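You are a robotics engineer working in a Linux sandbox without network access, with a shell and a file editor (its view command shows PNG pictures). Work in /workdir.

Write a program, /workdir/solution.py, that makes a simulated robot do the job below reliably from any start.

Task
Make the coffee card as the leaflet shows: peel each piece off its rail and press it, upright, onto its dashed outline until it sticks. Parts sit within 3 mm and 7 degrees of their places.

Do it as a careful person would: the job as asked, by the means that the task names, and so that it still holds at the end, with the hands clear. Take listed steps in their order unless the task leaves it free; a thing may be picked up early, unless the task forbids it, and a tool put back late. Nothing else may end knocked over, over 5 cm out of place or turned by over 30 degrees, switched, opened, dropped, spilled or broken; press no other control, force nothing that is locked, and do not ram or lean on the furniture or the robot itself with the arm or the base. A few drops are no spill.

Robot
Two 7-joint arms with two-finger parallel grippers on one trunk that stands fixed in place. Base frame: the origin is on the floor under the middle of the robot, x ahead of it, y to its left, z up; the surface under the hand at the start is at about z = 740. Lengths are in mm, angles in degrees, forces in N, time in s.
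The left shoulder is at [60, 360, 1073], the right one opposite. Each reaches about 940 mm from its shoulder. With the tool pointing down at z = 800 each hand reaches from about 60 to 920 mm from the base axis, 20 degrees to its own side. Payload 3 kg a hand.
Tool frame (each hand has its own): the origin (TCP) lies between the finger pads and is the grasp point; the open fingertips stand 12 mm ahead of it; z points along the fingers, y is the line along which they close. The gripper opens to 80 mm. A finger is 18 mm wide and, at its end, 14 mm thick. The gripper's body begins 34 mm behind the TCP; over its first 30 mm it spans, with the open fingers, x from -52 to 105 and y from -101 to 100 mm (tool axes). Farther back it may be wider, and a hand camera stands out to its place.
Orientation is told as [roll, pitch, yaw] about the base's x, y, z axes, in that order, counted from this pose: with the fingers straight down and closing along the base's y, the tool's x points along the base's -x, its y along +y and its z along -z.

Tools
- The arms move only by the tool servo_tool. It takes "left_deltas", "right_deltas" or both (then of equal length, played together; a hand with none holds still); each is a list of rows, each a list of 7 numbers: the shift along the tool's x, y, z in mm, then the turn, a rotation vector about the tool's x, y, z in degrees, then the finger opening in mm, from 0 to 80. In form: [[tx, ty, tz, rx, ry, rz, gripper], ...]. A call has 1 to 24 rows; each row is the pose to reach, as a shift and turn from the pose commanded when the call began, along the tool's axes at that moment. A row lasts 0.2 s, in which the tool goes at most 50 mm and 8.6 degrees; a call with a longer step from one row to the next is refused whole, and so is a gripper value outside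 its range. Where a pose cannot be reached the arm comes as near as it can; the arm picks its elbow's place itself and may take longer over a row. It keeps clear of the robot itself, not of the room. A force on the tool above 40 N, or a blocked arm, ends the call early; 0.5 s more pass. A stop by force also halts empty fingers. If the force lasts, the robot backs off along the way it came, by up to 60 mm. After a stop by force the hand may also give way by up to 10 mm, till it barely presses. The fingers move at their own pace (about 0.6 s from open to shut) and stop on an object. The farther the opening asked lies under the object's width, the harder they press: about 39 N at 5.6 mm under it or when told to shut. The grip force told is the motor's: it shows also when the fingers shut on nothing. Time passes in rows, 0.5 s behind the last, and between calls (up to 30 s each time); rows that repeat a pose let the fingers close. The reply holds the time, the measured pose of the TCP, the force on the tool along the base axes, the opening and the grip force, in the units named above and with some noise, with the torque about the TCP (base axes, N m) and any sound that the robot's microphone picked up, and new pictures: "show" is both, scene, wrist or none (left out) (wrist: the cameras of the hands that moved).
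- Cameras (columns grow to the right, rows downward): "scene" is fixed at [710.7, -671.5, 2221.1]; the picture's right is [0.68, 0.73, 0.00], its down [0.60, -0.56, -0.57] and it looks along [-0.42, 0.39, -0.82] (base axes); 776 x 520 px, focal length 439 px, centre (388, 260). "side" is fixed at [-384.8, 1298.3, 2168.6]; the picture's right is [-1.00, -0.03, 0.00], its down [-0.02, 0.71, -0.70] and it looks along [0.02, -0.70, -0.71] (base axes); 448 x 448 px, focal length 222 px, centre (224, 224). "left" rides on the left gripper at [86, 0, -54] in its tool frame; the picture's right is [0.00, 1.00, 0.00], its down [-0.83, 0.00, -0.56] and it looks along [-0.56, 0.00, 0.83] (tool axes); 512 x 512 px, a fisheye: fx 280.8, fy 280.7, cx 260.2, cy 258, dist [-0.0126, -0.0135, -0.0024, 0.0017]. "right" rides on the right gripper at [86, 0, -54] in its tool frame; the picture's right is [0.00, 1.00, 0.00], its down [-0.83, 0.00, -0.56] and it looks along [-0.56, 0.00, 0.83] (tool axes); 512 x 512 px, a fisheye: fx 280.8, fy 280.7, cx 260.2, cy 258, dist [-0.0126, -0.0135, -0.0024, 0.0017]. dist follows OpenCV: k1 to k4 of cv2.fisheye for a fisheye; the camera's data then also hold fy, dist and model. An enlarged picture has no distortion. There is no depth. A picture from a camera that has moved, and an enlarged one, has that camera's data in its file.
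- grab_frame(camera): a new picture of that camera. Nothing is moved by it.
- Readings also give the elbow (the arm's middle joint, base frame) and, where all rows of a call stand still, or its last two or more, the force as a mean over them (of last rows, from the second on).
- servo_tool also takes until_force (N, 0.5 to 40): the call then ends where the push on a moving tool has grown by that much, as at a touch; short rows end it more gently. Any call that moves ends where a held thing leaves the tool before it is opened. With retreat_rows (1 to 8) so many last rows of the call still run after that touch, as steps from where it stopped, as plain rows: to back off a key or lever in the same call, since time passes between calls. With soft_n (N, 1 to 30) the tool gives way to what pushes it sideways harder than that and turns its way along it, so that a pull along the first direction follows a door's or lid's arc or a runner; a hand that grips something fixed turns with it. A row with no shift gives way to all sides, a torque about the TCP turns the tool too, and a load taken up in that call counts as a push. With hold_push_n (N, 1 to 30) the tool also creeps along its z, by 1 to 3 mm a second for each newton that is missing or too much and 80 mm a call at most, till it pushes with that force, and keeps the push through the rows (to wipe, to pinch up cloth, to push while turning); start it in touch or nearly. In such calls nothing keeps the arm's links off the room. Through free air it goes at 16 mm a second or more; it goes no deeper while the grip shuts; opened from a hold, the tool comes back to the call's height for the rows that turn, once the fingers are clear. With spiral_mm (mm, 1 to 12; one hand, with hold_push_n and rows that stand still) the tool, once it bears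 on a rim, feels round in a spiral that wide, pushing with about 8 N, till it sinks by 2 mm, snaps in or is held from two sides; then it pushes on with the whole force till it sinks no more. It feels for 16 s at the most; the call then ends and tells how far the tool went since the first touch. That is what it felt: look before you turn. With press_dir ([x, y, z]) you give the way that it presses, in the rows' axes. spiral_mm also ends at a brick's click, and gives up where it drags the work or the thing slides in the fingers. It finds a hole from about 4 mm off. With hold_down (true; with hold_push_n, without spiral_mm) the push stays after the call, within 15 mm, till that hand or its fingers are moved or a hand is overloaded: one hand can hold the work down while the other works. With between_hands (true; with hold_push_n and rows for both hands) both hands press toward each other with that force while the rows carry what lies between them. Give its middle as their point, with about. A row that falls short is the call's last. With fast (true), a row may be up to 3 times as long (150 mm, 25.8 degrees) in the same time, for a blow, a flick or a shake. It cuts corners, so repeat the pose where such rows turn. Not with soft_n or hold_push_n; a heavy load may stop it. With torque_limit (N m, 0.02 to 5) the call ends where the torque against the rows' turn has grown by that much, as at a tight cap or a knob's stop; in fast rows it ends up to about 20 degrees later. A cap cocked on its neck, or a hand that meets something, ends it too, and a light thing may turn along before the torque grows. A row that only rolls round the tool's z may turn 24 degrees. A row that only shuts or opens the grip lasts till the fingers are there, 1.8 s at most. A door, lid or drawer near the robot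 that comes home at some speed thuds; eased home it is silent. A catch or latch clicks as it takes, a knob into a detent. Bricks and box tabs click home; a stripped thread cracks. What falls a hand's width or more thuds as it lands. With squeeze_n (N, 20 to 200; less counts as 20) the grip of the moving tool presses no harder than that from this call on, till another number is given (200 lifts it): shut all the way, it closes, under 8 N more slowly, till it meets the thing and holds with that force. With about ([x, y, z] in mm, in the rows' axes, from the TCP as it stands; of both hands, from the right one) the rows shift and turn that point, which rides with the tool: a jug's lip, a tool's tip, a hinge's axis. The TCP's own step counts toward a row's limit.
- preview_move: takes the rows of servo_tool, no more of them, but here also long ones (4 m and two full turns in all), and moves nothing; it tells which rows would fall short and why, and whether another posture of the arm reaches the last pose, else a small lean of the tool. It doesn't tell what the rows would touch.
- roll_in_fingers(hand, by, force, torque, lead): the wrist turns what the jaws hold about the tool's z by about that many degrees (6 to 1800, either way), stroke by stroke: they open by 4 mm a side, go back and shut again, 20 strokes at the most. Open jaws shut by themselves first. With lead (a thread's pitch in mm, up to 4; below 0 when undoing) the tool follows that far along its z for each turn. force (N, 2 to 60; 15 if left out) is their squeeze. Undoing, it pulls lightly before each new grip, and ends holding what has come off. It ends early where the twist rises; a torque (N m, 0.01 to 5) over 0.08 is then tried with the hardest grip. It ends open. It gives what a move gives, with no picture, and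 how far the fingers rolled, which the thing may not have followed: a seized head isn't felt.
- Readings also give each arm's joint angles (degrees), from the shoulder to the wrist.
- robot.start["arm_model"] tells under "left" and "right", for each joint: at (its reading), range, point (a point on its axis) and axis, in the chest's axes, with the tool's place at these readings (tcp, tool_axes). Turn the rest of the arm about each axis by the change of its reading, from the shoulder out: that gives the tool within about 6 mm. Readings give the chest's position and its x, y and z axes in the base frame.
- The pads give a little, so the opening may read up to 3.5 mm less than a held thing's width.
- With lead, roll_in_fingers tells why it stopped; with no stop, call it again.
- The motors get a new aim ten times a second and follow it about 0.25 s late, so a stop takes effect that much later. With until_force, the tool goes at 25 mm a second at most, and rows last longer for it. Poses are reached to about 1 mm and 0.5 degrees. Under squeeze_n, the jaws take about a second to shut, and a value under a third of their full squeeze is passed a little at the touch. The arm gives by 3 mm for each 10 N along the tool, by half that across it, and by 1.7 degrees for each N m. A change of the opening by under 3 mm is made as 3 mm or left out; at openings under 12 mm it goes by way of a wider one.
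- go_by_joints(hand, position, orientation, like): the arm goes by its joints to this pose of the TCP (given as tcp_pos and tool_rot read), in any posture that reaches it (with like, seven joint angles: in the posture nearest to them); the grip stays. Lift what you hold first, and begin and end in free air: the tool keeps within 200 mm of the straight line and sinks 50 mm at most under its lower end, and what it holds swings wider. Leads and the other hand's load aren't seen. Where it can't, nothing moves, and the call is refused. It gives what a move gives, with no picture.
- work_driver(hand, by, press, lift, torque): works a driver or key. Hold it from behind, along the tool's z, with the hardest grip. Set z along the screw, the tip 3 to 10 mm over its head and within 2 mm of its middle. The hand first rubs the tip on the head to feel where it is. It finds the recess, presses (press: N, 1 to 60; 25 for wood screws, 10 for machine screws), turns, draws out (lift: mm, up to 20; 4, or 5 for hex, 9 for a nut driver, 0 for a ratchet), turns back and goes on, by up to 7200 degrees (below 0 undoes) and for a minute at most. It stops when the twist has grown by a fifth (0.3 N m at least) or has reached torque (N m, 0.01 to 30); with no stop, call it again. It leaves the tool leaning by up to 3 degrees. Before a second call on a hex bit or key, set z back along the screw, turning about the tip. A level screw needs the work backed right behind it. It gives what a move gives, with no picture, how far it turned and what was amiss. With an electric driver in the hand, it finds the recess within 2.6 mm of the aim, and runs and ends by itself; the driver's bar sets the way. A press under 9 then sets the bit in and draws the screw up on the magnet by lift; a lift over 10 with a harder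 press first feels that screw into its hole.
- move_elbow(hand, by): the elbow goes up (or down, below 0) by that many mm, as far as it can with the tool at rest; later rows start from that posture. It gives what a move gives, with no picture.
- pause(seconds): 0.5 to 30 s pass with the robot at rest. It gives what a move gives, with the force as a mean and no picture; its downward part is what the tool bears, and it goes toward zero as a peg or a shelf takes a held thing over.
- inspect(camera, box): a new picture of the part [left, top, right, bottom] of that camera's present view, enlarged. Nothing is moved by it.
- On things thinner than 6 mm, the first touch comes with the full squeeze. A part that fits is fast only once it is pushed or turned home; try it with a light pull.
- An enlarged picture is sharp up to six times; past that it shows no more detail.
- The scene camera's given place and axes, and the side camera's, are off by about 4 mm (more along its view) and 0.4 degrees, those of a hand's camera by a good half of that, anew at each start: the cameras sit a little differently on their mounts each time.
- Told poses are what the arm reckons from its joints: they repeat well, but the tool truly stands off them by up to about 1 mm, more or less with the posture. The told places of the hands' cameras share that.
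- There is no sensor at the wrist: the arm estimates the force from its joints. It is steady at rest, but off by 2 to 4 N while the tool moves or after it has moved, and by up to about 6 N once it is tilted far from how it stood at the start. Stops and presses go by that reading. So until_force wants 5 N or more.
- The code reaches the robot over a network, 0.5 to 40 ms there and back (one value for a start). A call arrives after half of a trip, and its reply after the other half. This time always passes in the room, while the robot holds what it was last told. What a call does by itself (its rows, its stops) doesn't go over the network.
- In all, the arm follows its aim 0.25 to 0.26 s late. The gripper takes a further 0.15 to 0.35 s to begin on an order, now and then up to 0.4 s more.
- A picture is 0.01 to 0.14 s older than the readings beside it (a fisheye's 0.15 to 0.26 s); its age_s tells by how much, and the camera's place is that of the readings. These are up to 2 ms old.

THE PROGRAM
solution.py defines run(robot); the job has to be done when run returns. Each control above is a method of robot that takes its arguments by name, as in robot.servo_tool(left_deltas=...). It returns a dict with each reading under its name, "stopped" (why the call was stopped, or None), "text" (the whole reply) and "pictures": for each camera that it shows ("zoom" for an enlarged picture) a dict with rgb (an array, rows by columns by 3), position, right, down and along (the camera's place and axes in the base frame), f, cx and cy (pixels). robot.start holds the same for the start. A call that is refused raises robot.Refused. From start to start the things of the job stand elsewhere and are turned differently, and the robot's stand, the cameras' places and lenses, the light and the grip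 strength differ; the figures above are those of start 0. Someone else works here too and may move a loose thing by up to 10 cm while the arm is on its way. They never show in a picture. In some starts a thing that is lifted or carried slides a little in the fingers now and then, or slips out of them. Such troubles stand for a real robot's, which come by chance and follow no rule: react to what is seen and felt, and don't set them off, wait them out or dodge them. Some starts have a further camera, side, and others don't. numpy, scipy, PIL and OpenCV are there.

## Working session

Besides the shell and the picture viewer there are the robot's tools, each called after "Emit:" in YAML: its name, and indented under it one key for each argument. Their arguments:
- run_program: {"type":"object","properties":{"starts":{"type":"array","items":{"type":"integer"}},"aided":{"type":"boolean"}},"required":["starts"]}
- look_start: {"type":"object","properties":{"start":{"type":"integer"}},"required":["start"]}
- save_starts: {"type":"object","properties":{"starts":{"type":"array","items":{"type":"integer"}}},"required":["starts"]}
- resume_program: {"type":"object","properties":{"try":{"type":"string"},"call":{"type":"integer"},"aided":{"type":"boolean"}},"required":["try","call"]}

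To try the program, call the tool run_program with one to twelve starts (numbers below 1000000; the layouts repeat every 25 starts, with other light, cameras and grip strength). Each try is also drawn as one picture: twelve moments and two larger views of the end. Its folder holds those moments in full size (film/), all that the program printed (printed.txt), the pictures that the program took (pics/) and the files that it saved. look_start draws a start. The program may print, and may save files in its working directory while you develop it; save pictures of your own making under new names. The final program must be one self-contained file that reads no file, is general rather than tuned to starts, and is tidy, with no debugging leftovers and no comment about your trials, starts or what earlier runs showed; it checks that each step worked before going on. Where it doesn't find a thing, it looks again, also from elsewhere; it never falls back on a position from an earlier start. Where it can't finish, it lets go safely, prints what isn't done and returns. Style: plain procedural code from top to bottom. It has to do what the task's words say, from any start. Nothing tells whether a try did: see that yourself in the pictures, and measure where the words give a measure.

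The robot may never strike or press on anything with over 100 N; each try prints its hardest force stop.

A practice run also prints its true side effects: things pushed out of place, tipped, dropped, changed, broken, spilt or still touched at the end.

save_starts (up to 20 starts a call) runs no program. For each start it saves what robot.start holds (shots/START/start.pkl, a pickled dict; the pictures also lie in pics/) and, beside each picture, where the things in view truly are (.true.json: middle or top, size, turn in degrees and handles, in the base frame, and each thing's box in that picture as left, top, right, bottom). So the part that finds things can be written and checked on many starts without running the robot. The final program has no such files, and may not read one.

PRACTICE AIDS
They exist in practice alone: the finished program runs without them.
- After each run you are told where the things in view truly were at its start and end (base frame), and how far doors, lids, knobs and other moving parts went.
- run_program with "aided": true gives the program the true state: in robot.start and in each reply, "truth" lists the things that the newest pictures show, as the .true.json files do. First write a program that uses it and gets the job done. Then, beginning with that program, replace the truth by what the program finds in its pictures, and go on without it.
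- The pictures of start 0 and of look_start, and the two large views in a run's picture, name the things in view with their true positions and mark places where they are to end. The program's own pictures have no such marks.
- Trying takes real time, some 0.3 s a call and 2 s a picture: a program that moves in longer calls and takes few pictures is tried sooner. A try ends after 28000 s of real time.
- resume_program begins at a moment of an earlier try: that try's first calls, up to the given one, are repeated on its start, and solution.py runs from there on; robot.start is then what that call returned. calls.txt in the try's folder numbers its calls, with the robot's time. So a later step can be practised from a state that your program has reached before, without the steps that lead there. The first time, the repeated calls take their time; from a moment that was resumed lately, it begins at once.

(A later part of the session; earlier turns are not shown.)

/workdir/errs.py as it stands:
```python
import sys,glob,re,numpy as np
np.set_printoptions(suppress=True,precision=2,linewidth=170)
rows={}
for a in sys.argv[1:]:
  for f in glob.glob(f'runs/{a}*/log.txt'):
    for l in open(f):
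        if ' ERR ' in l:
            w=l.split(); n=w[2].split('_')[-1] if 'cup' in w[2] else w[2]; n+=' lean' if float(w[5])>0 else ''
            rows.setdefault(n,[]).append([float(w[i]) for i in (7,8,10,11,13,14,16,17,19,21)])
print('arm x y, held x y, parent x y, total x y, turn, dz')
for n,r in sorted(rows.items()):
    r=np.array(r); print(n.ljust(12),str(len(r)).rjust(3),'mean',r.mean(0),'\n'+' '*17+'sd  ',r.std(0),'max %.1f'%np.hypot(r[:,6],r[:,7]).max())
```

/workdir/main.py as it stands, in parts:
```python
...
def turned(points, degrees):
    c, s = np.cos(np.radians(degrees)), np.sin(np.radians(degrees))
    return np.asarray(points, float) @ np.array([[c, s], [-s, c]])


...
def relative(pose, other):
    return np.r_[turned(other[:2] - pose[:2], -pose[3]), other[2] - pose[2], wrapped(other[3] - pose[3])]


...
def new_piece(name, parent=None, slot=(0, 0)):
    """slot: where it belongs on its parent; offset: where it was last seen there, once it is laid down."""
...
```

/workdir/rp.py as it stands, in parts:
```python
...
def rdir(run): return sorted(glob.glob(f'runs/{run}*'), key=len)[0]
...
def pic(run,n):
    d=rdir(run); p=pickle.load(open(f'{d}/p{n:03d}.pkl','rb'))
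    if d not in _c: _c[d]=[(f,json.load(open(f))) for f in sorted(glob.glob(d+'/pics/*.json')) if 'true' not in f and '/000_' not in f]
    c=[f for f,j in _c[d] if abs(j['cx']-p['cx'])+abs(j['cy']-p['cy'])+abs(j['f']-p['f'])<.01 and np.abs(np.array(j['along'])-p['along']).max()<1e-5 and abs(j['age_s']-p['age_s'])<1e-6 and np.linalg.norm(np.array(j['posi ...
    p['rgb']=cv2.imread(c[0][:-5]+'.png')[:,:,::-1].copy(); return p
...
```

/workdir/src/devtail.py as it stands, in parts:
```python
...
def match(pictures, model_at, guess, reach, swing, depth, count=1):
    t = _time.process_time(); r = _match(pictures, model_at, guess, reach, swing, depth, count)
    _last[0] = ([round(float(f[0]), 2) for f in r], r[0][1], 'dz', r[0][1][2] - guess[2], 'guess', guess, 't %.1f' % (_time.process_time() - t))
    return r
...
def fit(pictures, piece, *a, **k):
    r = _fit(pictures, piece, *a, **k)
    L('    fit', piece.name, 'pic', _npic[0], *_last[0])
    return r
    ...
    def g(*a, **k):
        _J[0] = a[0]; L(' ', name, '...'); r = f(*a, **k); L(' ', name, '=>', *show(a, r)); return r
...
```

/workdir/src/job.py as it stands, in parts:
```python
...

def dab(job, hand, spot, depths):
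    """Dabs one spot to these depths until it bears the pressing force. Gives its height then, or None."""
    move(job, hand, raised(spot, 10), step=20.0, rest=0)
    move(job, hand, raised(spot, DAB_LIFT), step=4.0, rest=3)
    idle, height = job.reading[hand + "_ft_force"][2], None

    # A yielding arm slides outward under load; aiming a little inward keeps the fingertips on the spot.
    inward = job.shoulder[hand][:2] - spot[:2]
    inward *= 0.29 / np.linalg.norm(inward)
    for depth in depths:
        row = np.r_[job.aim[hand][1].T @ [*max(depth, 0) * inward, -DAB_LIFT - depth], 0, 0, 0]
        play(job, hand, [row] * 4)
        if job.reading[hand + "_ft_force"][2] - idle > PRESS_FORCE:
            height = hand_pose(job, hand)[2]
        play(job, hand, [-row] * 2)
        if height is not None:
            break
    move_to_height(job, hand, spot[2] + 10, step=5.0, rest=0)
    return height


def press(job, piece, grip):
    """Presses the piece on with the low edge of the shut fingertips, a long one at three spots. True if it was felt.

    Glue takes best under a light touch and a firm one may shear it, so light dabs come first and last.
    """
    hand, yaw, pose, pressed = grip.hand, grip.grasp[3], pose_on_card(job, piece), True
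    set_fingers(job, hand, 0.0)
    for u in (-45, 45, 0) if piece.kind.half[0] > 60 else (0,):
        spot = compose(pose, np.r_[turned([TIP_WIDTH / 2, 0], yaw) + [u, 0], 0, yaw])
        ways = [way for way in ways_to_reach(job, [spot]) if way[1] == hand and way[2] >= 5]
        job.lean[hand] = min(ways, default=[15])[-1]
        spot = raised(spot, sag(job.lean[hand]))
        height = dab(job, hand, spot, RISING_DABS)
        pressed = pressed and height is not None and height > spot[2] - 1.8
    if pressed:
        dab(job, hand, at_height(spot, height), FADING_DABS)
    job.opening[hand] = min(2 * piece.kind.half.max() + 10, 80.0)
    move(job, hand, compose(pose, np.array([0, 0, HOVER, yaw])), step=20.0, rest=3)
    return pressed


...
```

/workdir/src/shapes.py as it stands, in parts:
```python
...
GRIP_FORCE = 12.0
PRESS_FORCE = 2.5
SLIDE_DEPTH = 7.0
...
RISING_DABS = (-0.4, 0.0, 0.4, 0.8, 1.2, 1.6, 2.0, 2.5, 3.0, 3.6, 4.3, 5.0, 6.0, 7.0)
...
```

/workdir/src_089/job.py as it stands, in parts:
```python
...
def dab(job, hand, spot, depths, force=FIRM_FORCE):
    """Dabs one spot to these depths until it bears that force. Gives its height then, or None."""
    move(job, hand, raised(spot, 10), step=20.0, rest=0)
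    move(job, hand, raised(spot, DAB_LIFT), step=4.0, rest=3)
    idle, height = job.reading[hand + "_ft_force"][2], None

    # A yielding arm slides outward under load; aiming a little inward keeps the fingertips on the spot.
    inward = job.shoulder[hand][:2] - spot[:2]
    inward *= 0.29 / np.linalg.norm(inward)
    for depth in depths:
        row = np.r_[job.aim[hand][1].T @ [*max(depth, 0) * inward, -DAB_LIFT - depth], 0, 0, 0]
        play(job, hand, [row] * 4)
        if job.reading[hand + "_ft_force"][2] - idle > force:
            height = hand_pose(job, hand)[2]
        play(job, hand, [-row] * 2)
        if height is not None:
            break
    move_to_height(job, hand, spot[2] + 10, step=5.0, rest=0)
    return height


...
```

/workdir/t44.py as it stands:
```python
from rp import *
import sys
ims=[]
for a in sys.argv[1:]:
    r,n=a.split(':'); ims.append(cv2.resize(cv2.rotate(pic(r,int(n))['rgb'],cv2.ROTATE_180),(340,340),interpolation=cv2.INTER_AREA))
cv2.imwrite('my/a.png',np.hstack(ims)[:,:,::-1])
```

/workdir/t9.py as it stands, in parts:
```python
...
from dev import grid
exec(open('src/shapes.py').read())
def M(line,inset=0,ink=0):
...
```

```bash
cd /workdir && cat > t45.py <<'E'
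import sys,glob,re,numpy as np
np.set_printoptions(suppress=True,precision=2,linewidth=170)
D=(-0.4, 0.0, 0.4, 0.8, 1.2, 1.6, 2.0, 2.5, 3.0, 3.6, 4.3, 5.0, 6.0, 7.0)
out=[]
for f in sorted(glob.glob(f'runs/{sys.argv[1]}*/log.txt')):
    L=open(f).read().split('\n'); inp=False; seqs=[]
    for l in L:
        if ' press ...' in l: inp=True; cur=None; seqs=[]; continue
        if ' press =>' in l:
            inp=False
            for s in seqs[:-1]:
                z0,f0=s[0]; dabs=s[1:]
                if not dabs: continue
                k=len(dabs)-1
                # commanded height of last dab vs measured
                out.append((f[5:16],D[k],z0-2.2-D[k]-dabs[-1][0],dabs[-1][1]-f0))
            continue
        if inp:
            m=re.match(r'\s*[\d.]+\s+([lr]) (\d+) \[([^\]]*)\] err \[([^\]]*)\] F \[([^\]]*)\]',l)
            if not m: continue
            n=int(m[2]); z=float(m[3].split(',')[2]); e=float(m[4].split(',')[2]); F=float(m[5].split(',')[2])
            if n==5 and abs(e)<1.2 : seqs.append([(z-e,F)])
            elif n==4 and seqs and 'gap 0.0' in l and z<770: seqs[-1].append((z,F))
a=np.array([o[1:] for o in out])
print(len(a)); print('depth cmd',np.percentile(a[:,0],[0,5,25,50,75,95,100])); print('beyond contact',np.percentile(-a[:,1],[0,5,25,50,75,95,100])); print('force',np.percentile(a[:,2],[0,5,25,50,75,95,100]))
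print(sorted(out,key=lambda o:-o[2])[:6])
E
python3 t45.py 094; python3 errs.py 094
```

```text
86
depth cmd [0.4  0.8  1.6  2.   2.5  3.45 4.3 ]
beyond contact [0.1  0.7  1.13 1.65 1.98 2.88 3.4 ]
force [2.6  2.62 2.8  3.1  3.77 4.28 5.2 ]
[('094_start29', 0.4, -0.09999999999990905, 2.8), ('094_start27', 0.8, -0.20000000000004547, 2.8000000000000003), ('094_start27', 0.4, -0.2999999999999545, 2.8), ('094_start25', 0.8, -0.6000000000000227, 4.3), ('094_start29', 0.8, -0.7000000000000455, 3.3), ('094_start30', 0.8, -0.7000000000000455, 3.2)]
arm x y, held x y, parent x y, total x y, turn, dz
banner         6 mean [ 0.02  0.04  0.3   0.09  0.01  0.01  0.34  0.15  0.15 -0.05] 
                 sd   [0.32 0.25 0.38 0.15 0.26 0.14 0.31 0.27 0.35 0.3 ] max 1.0
cup           18 mean [-0.04  0.06  0.23 -0.03  0.09  0.06  0.28  0.1  -0.09  0.  ] 
                 sd   [0.18 0.3  0.34 0.18 0.33 0.13 0.35 0.33 0.21 0.32] max 1.2
heart         18 mean [-0.07 -0.02  0.4  -0.11  0.07 -0.02  0.4  -0.15 -0.27  0.09] 
                 sd   [0.25 0.33 0.66 0.34 0.2  0.17 0.55 0.34 1.62 0.32] max 2.3
heart lean     1 mean [ 0.63  0.1  -0.89  0.5   0.38 -0.24  0.13  0.36 -0.56 -0.6 ] 
                 sd   [0. 0. 0. 0. 0. 0. 0. 0. 0. 0.] max 0.4
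oval           6 mean [ 0.04  0.04  0.52 -0.1   0.07 -0.02  0.63 -0.07 -0.01  0.05] 
                 sd   [0.24 0.44 0.58 0.24 0.23 0.2  0.66 0.36 0.29 0.42] max 1.8
steam         17 mean [-0.12  0.12  0.15 -0.13 -0.02 -0.03  0.   -0.04 -0.   -0.11] 
                 sd   [0.38 0.37 0.33 0.48 0.28 0.4  0.46 0.49 0.27 0.35] max 1.8
steam lean     1 mean [-0.54  0.3   0.99 -0.49 -0.63  0.14 -0.18 -0.05 -0.24  0.43] 
                 sd   [0. 0. 0. 0. 0. 0. 0. 0. 0. 0.] max 0.2
tan_panel      6 mean [-0.15 -0.06  0.24 -0.15  0.1  -0.06  0.19 -0.26  0.01 -0.18] 
                 sd   [0.14 0.33 0.25 0.18 0.27 0.26 0.39 0.47 0.14 0.15] max 1.0
white_panel    6 mean [ 0.06 -0.13  0.21  0.01  0.07  0.    0.34 -0.11  0.02 -0.18] 
                 sd   [0.21 0.31 0.19 0.28 0.18 0.13 0.26 0.39 0.03 0.24] max 0.8
```

```bash
cd /workdir && cat runs/094_start29/sum.txt | cut -c1-120 | tail -8; grep -h "fit heart pic\|held heart\|ERR heart" runs/094_start29/log.txt | cut -c1-190 | tail -34
```

```text
steam l/90/0 0.4,-0.7,0.3 P 0.4,-0.7,0.5 
steam r/90/2 0.0,0.2,-0.2 P 0.0,0.2,-0.3 
steam r/90/0 0.4,-0.8,-0.1 P 0.4,-0.8,-0.3 
heart r/-180/0> 
heart l/0/0 HELD? SLID(1.2,1.7,5) -2.2,-0.8,-5.9 
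heart l/0/0 HELD? -0.4,-0.1,0.1 P -0.4,-0.1,0.4 
heart r/-180/0 0.2,0.0,0.5 P 0.2,0.0,0.4 
heart r/-180/0 0.7,-0.3,0.5 P 0.7,-0.3,0.2 -0.2,0.6,-0.0 0.4,0.3,-0.0 0.4,0.2,-0.5 0.3,0.3,-0.3 -0.9,0.7,-0.5 -0.3,0.0,-
 770.9     fit heart pic 68 [0.67, 0.25, 0.23] [709.82, 130.15, 763.5, -91.35] dz 0.0 guess [707.97, 129.93, 763.5, -91.26] t 0.1
 770.9     held heart pic 68 shift [-0.26, 1.85, 0.0, -0.11] now [-0.43, 1.29, 2.7, -0.16]
 772.2     fit heart pic 69 [0.65] [707.41, 130.85, 763.7, -92.55] dz 0.0 guess [707.42, 130.85, 763.7, -91.36] t 0.1
 772.2     fit heart pic 69 [0.73, 0.29, 0.17] [707.41, 130.86, 763.7, -92.55] dz 0.0 guess [707.42, 130.85, 763.7, -91.36] t 0.2
 772.2     held heart pic 69 shift [-0.0, -0.01, 0.0, -1.18] now [-0.43, 1.28, 2.7, -1.35]
 776.4     fit heart pic 70 [0.93] [707.64, 130.86, 759.6, -91.2] dz 0.0 guess [707.74, 130.44, 759.6, -91.29] t 0.1
 776.4   ERR heart left -91 0 arm 0.07 -0.25 held 0.41 0.11 parent -0.06 0.03 total 0.42 -0.11 turn 0.09 dz 0.5
 803.8     fit heart pic 71 [0.88] [707.47, 130.47, 759.6, -90.93] dz 0.0 guess [707.54, 130.03, 759.6, -91.34] t 0.1
 811.2     fit heart pic 72 [0.83] [807.55, -165.83, 764.01, -90.63] dz 4.91 guess [807.1, -164.37, 759.1, -90.35] t 0.1
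 825.5     fit heart pic 73 [0.51] [703.81, 35.85, 786.6, -91.26] dz 0.0 guess [705.12, 35.78, 786.6, -90.63] t 0.1
 825.5     fit heart pic 73 [0.52, 0.24, 0.22] [703.81, 35.86, 786.6, -91.35] dz 0.0 guess [705.12, 35.78, 786.6, -90.63] t 0.1
 825.5     held heart pic 73 shift [0.06, 1.31, 0.0, -0.63] now [0.06, 1.49, 4.1, 179.34]
 828.5     fit heart pic 74 [0.65] [702.75, 36.05, 765.2, -90.8] dz 0.0 guess [702.91, 36.34, 765.2, -90.76] t 0.1
 828.5     fit heart pic 74 [0.64, 0.2, 0.16] [702.75, 36.05, 765.2, -90.7] dz 0.0 guess [702.91, 36.34, 765.2, -90.76] t 0.1
 828.5     held heart pic 74 shift [-0.29, 0.16, 0.0, -0.04] now [-0.23, 1.65, 4.1, 179.3]
 832.7     fit heart pic 75 [0.76] [703.27, 36.24, 760.1, -90.6] dz 0.0 guess [703.24, 36.42, 760.1, -91.08] t 0.1
 832.7   ERR heart right 90 0 arm 0.12 0.11 held 0.2 -0.27 parent -0.15 0.12 total 0.18 -0.04 turn 0.48 dz -0.6
 875.8     fit heart pic 76 [0.76] [703.37, 35.9, 760.1, -90.8] dz 0.0 guess [703.33, 36.1, 760.1, -91.19] t 0.1
 878.8     fit heart pic 77 [0.84] [806.11, -220.5, 763.93, -90.74] dz 4.83 guess [806.84, -219.26, 759.1, -90.51] t 0.1
 893.2     fit heart pic 78 [0.55] [700.37, -2.51, 786.3, -91.49] dz 0.0 guess [701.34, -1.87, 786.3, -91.14] t 0.1
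 893.2     fit heart pic 78 [0.55, 0.26, 0.17] [700.37, -2.51, 786.3, -91.48] dz 0.0 guess [701.34, -1.87, 786.3, -91.14] t 0.1
 893.2     held heart pic 78 shift [-0.65, 0.95, 0.0, -0.35] now [-1.21, 1.31, 4.0, 179.61]
 896.2     fit heart pic 79 [0.59] [701.39, -1.39, 765.5, -91.32] dz 0.0 guess [701.48, -1.42, 765.5, -90.99] t 0.0
 896.2     fit heart pic 79 [0.62, 0.21, 0.19] [701.39, -1.39, 765.5, -91.32] dz 0.0 guess [701.48, -1.42, 765.5, -90.99] t 0.1
 896.2     held heart pic 79 shift [0.03, 0.09, 0.0, -0.33] now [-1.18, 1.39, 4.0, 179.28]
 900.4     fit heart pic 80 [0.78] [701.79, -1.61, 760.2, -90.94] dz 0.0 guess [702.07, -0.91, 760.2, -91.46] t 0.1
 900.4   ERR heart right 89 0 arm 0.17 0.31 held 0.19 -0.11 parent 0.33 0.07 total 0.7 0.27 turn 0.51 dz -0.3
 934.2     fit heart pic 81 [0.8] [701.78, -1.47, 760.2, -91.17] dz 0.0 guess [702.05, -0.77, 760.2, -91.41] t 0.1
 970.0     fit heart pic 92 [0.94] [706.67, 130.83, 759.6, -91.35] dz 0.0 guess [706.76, 130.4, 759.6, -91.59] t 0.1
 972.2     fit heart pic 93 [0.91] [705.3, 36.25, 759.6, -89.96] dz 0.0 guess [705.26, 36.47, 759.6, -91.39] t 0.1
 973.9     fit heart pic 94 [0.83] [704.49, -1.38, 759.6, -90.23] dz 0.0 guess [704.76, -0.66, 759.6, -91.59] t 0.1
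1026.4     fit heart pic 113 [0.94] [706.56, 94.68, 759.6, -91.1] dz 0.0 guess [706.65, 94.26, 759.6, -91.31] t 0.1
1028.6     fit heart pic 114 [0.91] [705.05, 0.02, 759.6, -89.83] dz 0.0 guess [705.0, 0.22, 759.6, -91.16] t 0.1
1030.5     fit heart pic 115 [0.84] [704.64, -38.12, 759.6, -90.13] dz 0.0 guess [704.88, -37.42, 759.6, -91.46] t 0.1
```

```bash
cd /workdir && grep -h "fit heart pic 6[0-8]\|held heart pic 6\|ERR heart\|pick_up =>" runs/094_start29/log.txt | cut -c1-190 | grep -A22 -m1 "fit heart pic 6[12]" | head -30; cat rp.py; python3 t44.py 094_start29:63 094_start29:64 094_start29:65 094_start29:66
```

```text
 734.2     fit heart pic 61 [0.94] [626.8, 12.25, 755.26, -90.23] dz -3.34 guess [625.16, 11.32, 758.6, -90.11] t 0.1
 745.0   pick_up => [-0.8, -0.3, 2.9, -0.43] mat 750.6 
 747.3     fit heart pic 62 [0.21] [705.92, 132.78, 784.8, -104.81] dz 0.0 guess [706.13, 130.26, 784.8, -90.53] t 0.1
 747.3     fit heart pic 62 [0.31, 0.31, 0.15] [707.68, 124.32, 784.8, -74.3] dz 0.0 guess [706.13, 130.26, 784.8, -90.53] t 0.1
 747.3     held heart pic 62 shift [0.0, 0.0, 0.0, 0.0] now [-0.8, -0.3, 2.9, -0.43]
 750.3     fit heart pic 63 [0.47] [708.45, 128.96, 763.5, -85.77] dz 0.0 guess [706.73, 130.16, 763.5, -91.03] t 0.1
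 750.3     fit heart pic 63 [0.53, 0.26, 0.21] [708.45, 128.97, 763.5, -85.8] dz 0.0 guess [706.73, 130.16, 763.5, -91.03] t 0.1
 750.3     held heart pic 63 shift [1.18, 1.73, 0.0, 5.27] now [0.38, 1.43, 2.9, 4.83]
 751.6     fit heart pic 64 [0.5] [707.19, 129.25, 763.7, -89.76] dz 0.0 guess [707.2, 129.13, 763.7, -91.27] t 0.1
 751.6     fit heart pic 64 [0.58, 0.27, 0.22] [707.68, 129.56, 763.7, -90.13] dz 0.0 guess [707.2, 129.13, 763.7, -91.27] t 0.1
 751.6     held heart pic 64 shift [-0.12, -0.02, 0.0, 1.51] now [0.26, 1.41, 2.9, 6.34]
 756.0     fit heart pic 65 [0.94] [707.0, 131.37, 759.6, -97.23] dz 0.0 guess [707.74, 129.2, 759.6, -91.35] t 0.1
 756.0   ERR heart left -96 0 arm -0.66 0.3 held 2.37 -0.86 parent 0.36 -0.41 total 2.08 -0.97 turn -5.88 dz 0.2
 758.0     fit heart pic 66 [0.94] [707.63, 133.03, 761.23, -97.16] dz 2.63 guess [707.0, 131.37, 758.6, -97.23] t 0.1
 766.5   pick_up => [-0.16, -0.55, 2.7, -0.06] mat 750.6 
 767.8     fit heart pic 67 [0.25] [707.3, 132.97, 785.5, -100.0] dz 0.0 guess [708.07, 129.33, 785.5, -91.26] t 0.1
 767.8     fit heart pic 67 [0.26, 0.25, 0.17] [707.24, 132.96, 785.5, -98.88] dz 0.0 guess [708.07, 129.33, 785.5, -91.26] t 0.2
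 767.8     held heart pic 67 shift [0.0, 0.0, 0.0, 0.0] now [-0.16, -0.55, 2.7, -0.06]
 770.9     fit heart pic 68 [0.59] [709.82, 130.15, 763.5, -91.36] dz 0.0 guess [707.97, 129.93, 763.5, -91.26] t 0.1
 770.9     fit heart pic 68 [0.67, 0.25, 0.23] [709.82, 130.15, 763.5, -91.35] dz 0.0 guess [707.97, 129.93, 763.5, -91.26] t 0.1
 770.9     held heart pic 68 shift [-0.26, 1.85, 0.0, -0.11] now [-0.43, 1.29, 2.7, -0.16]
 772.2     held heart pic 69 shift [-0.0, -0.01, 0.0, -1.18] now [-0.43, 1.28, 2.7, -1.35]
 776.4   ERR heart left -91 0 arm 0.07 -0.25 held 0.41 0.11 parent -0.06 0.03 total 0.42 -0.11 turn 0.09 dz 0.5
import glob,pickle,json,cv2,numpy as np
from main import *
from dev import sheet
np.set_printoptions(suppress=True,precision=2,linewidth=170)
def rdir(run): return sorted(glob.glob(f'runs/{run}*'), key=len)[0]
_c={}
def pic(run,n):
    d=rdir(run); p=pickle.load(open(f'{d}/p{n:03d}.pkl','rb'))
    if d not in _c: _c[d]=[(f,json.load(open(f))) for f in sorted(glob.glob(d+'/pics/*.json')) if 'true' not in f and '/000_' not in f]
    c=[f for f,j in _c[d] if abs(j['cx']-p['cx'])+abs(j['cy']-p['cy'])+abs(j['f']-p['f'])<.01 and np.abs(np.array(j['along'])-p['along']).max()<1e-5 and abs(j['age_s']-p['age_s'])<1e-6 and np.linalg.norm(np.array(j['position'])-p['position'])<12]
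    p['rgb']=cv2.imread(c[0][:-5]+'.png')[:,:,::-1].copy(); return p
def pieces():
    card=new_piece('card'); ps=[]
    for name,onto,u,v in LEAFLET: ps.append(new_piece(name,next(p for p in [card,*ps] if p.name==onto),(u,v)))
    return card,ps
def overlay(p,piece,pose,half,s,leave_out=None):
    pose=np.array(pose,float); v,sh=top_view([p],pose,(int(half[0]*s),int(half[1]*s)),s); v=v.clip(0,255).astype('uint8')
    m=model_of(piece,pose,p['position'],leave_out)
    P=on_face(pose,m[:,:2])+m[:,:3]*[0,0,1]; q=turned(seen_at(p['position'],P,pose[2])-pose[:2],-pose[3])*s+[int(half[0]*s),int(half[1]*s)]
    for a,k in list(zip(q,m[:,6]))[::2]: cv2.circle(v,(int(round(a[0])),int(round(a[1]))),0,(0,255,255) if k==0 else (255,0,255),-1)
    return np.ascontiguousarray(v[::-1])
```

View /workdir/my/a.png

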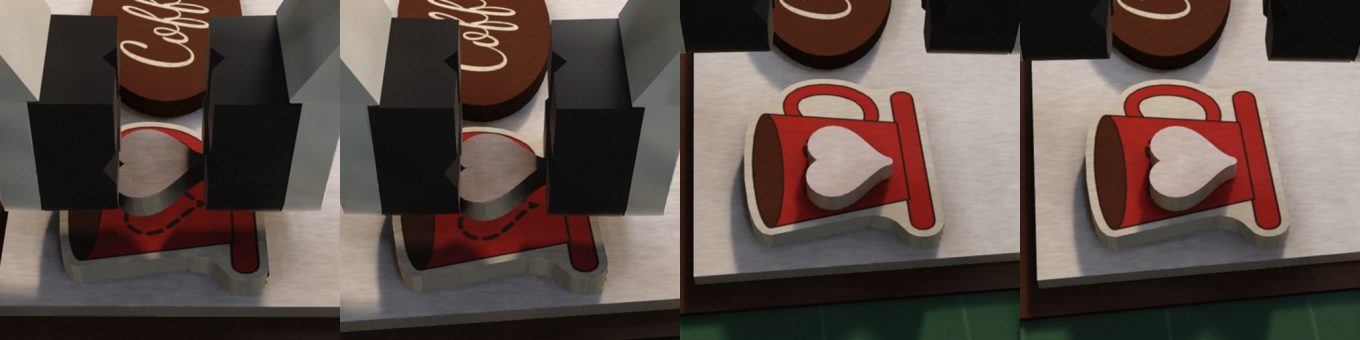

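```bash
cd /workdir && cat > t46.py <<'E'
from rp import *
import sys,re
def go(run,n):
    p=pic(run,n); L=open(rdir(run)+'/log.txt').read()
    m=re.search(r'fit heart pic %d \[[^\]]*\] \[[^\]]*\] dz \S+ guess (\[[^\]]*\])'%n,L); g=np.array(eval(m[1]))
    h=new_piece('heart'); tips=p['blind'][0][0]; p['blind']=p['blind'][:3]
    out=[]
    for a in (-30,-20,-10,0,10,20,30):
        h.slope=turned([a,0],tips[3]-g[3])
        s,q=fit([p],h,g,4,8,count=2)[0]; out.append('%3d: %.2f %s'%(a,s,np.round(relative(tips,q)[[0,1,3]],1)))
    print(run,n,' | '.join(out))
for a in sys.argv[1:]:
    r,ns=a.split(':')
    for n in ns.split(','): go(r,int(n))
E
python3 t46.py 094_start29:62,63,64,67,68,69,73,74,78,79 090_start37:62,63 | cut -c1-250; grep -h "ERR heart" runs/090_start37/log.txt
```

```text
094_start29 62 -30: 0.21 [-2.7  1.8 13.6] | -20: 0.20 [-3.6 -0.5 -6.6] | -10: 0.30 [-4.5  1.9  3.6] |   0: 0.29 [-3.8  1.3 -7.5] |  10: 0.25 [-0.8  0.1  7. ] |  20: 0.32 [-1.9  1.3 -5. ] |  30: 0.23 [-1.7 -0.4  7.6]
094_start29 63 -30: 0.31 [ 0.9  3.3 28.3] | -20: 0.35 [-1.6  2.4 22.7] | -10: 0.47 [-0.8  2.3 13.6] |   0: 0.46 [0.4 1.4 4.8] |  10: 0.47 [ 0.4  1.7 -0.3] |  20: 0.36 [-1.8  1.3 -2.1] |  30: 0.34 [-0.7  1.3  4.3]
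094_start29 64 -30: 0.30 [ 0.9  3.2 29.5] | -20: 0.44 [-1.9  2.5 20.3] | -10: 0.54 [-1.1  2.4 11.4] |   0: 0.50 [0.3 1.4 5.7] |  10: 0.46 [ 0.5  1.3 -0.4] |  20: 0.38 [-1.9  1.2 -4.8] |  30: 0.36 [-0.6  1.   4.8]
094_start29 67 -30: 0.15 [ -4.1   0.5 -11.5] | -20: 0.25 [-4.5 -1.1  4.4] | -10: 0.23 [-0.9  1.7 11.8] |   0: 0.32 [-0.3  1.3  3.3] |  10: 0.29 [ -3.1  -2.3 -13.3] |  20: 0.27 [ -4.5  -0.7 -11.7] |  30: 0.25 [-4.4 -1.6 -6. ]
094_start29 68 -30: 0.19 [-4.1  1.4 -5.5] | -20: 0.32 [ 1.7  2.  18.3] | -10: 0.44 [-1.2  1.8 12.3] |   0: 0.60 [-0.4  1.3 -0.2] |  10: 0.40 [0.2 1.  0.5] |  20: 0.36 [-1.5  1.3  6.9] |  30: 0.33 [-1.3  1.3 -0.1]
094_start29 69 -30: 0.22 [-3.9  2.1  4.7] | -20: 0.34 [ 1.7  2.2 19.3] | -10: 0.42 [-1.2  1.9 11.9] |   0: 0.64 [-0.4  1.3 -1.3] |  10: 0.38 [ 0.2  1.  -1.5] |  20: 0.42 [-2.2  1.1 -3.5] |  30: 0.37 [-2.3  1.  13. ]
094_start29 73 -30: 0.24 [ -3.4   1.6 175.2] | -20: 0.27 [ -1.5   0.7 161.7] | -10: 0.37 [ -0.6   1.1 169.2] |   0: 0.52 [  0.1   1.5 179.4] |  10: 0.30 [  -2.6    2.  -173.8] |  20: 0.34 [  -1.8    1.8 -177. ] |  30: 0.28 [  -1.     1.6 -177.8]
094_start29 74 -30: 0.25 [ -3.8   1.8 175.6] | -20: 0.27 [ -2.5   1.8 175.7] | -10: 0.41 [ -5.1   1.6 175. ] |   0: 0.66 [ -0.2   1.7 179.3] |  10: 0.33 [  -3.2    2.  -171.3] |  20: 0.35 [  -2.7    1.7 -174.8] |  30: 0.35 [ -2.9   2.5 165.2]
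094_start29 78 -30: 0.28 [ -4.7   1.5 177.7] | -20: 0.32 [  -4.6    1.3 -176.4] | -10: 0.39 [ -1.9   0.8 169.1] |   0: 0.56 [ -1.2   1.3 179.6] |  10: 0.39 [  -1.2    1.5 -174. ] |  20: 0.45 [ -2.6   1.7 177. ] |  30: 0.41 [  -2.     1.4 -177.5]
094_start29 79 -30: 0.21 [  -5.2    2.1 -173.6] | -20: 0.26 [ -3.4   1.6 176. ] | -10: 0.39 [ -6.    1.1 172.3] |   0: 0.59 [ -1.2   1.4 179.2] |  10: 0.35 [ -1.3   1.3 179.2] |  20: 0.35 [ -2.7   1.8 175.9] |  30: 0.32 [ -3.8   2.1 167.1]
090_start37 62 -30: 0.32 [-4.9 -2.7  1.7] | -20: 0.26 [-3.5 -2.1  3.1] | -10: 0.34 [ 2.4 -0.6  8.9] |   0: 0.42 [ 3.3 -1.  -1. ] |  10: 0.36 [-3.6 -1.2  2.8] |  20: 0.35 [-3.6 -3.1 -7.8] |  30: 0.35 [-4.2 -1.2 -4.8]
090_start37 63 -30: 0.26 [-0.3 -0.7  3.6] | -20: 0.29 [ 1.  -0.7  3.9] | -10: 0.42 [ 2.5 -0.2  9.8] |   0: 0.48 [ 3.4 -0.7 -0.3] |  10: 0.39 [ 4.2 -0.5  7.7] |  20: 0.34 [ 4.2 -0.4  6.8] |  30: 0.32 [ 4.2 -0.4  5.8]
 985.7   ERR heart left -89 0 arm 0.25 0.04 held 3.2 0.17 parent 0.21 -0.01 total 3.66 0.19 turn -0.62 dz 0.6
1005.7   ERR heart left -87 0 arm -0.07 -0.13 held -0.61 0.0 parent 0.28 0.17 total -0.39 0.05 turn 2.29 dz -0.1
1079.9   ERR heart right 91 0 arm -0.18 0.66 held 0.8 -0.23 parent -0.03 -0.09 total 0.6 0.35 turn 0.54 dz 0.2
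1149.4   ERR heart right 91 0 arm 0.48 0.5 held 0.8 -0.44 parent 0.15 0.13 total 1.43 0.19 turn 0.44 dz -0.6
```

```bash
cd /workdir && python3 - <<'E'
s=open('src/job.py').read()
s=s.replace('''def dab(job, hand, spot, depths):
    """Dabs one spot to these depths until it bears the pressing force. Gives its height then, or None."""''','''def dab(job, hand, spot, depths, force=np.inf):
    """Dabs one spot to these depths, or until it bears that force. Gives its height then, else None."""''')
s=s.replace("- idle > PRESS_FORCE:","- idle > force:")
s=s.replace("height = dab(job, hand, spot, RISING_DABS)","height = dab(job, hand, spot, RISING_DABS, PRESS_FORCE)")
s=s.replace("    Glue takes best under a light touch and a firm one may shear it, so light dabs come first and last.","    The glue takes under a light touch and a hard one may shear it, so the dabs grow slowly and fade out again.")
open('src/job.py','w').write(s)
s=open('src/shapes.py').read()
s=s.replace("PRESS_FORCE = 2.5","PRESS_FORCE = 3.0")
open('src/shapes.py','w').write(s)
E
sh build.sh devtail blowtail; rm -rf src_095; cp -r src src_095
```

```text
(no output)
```

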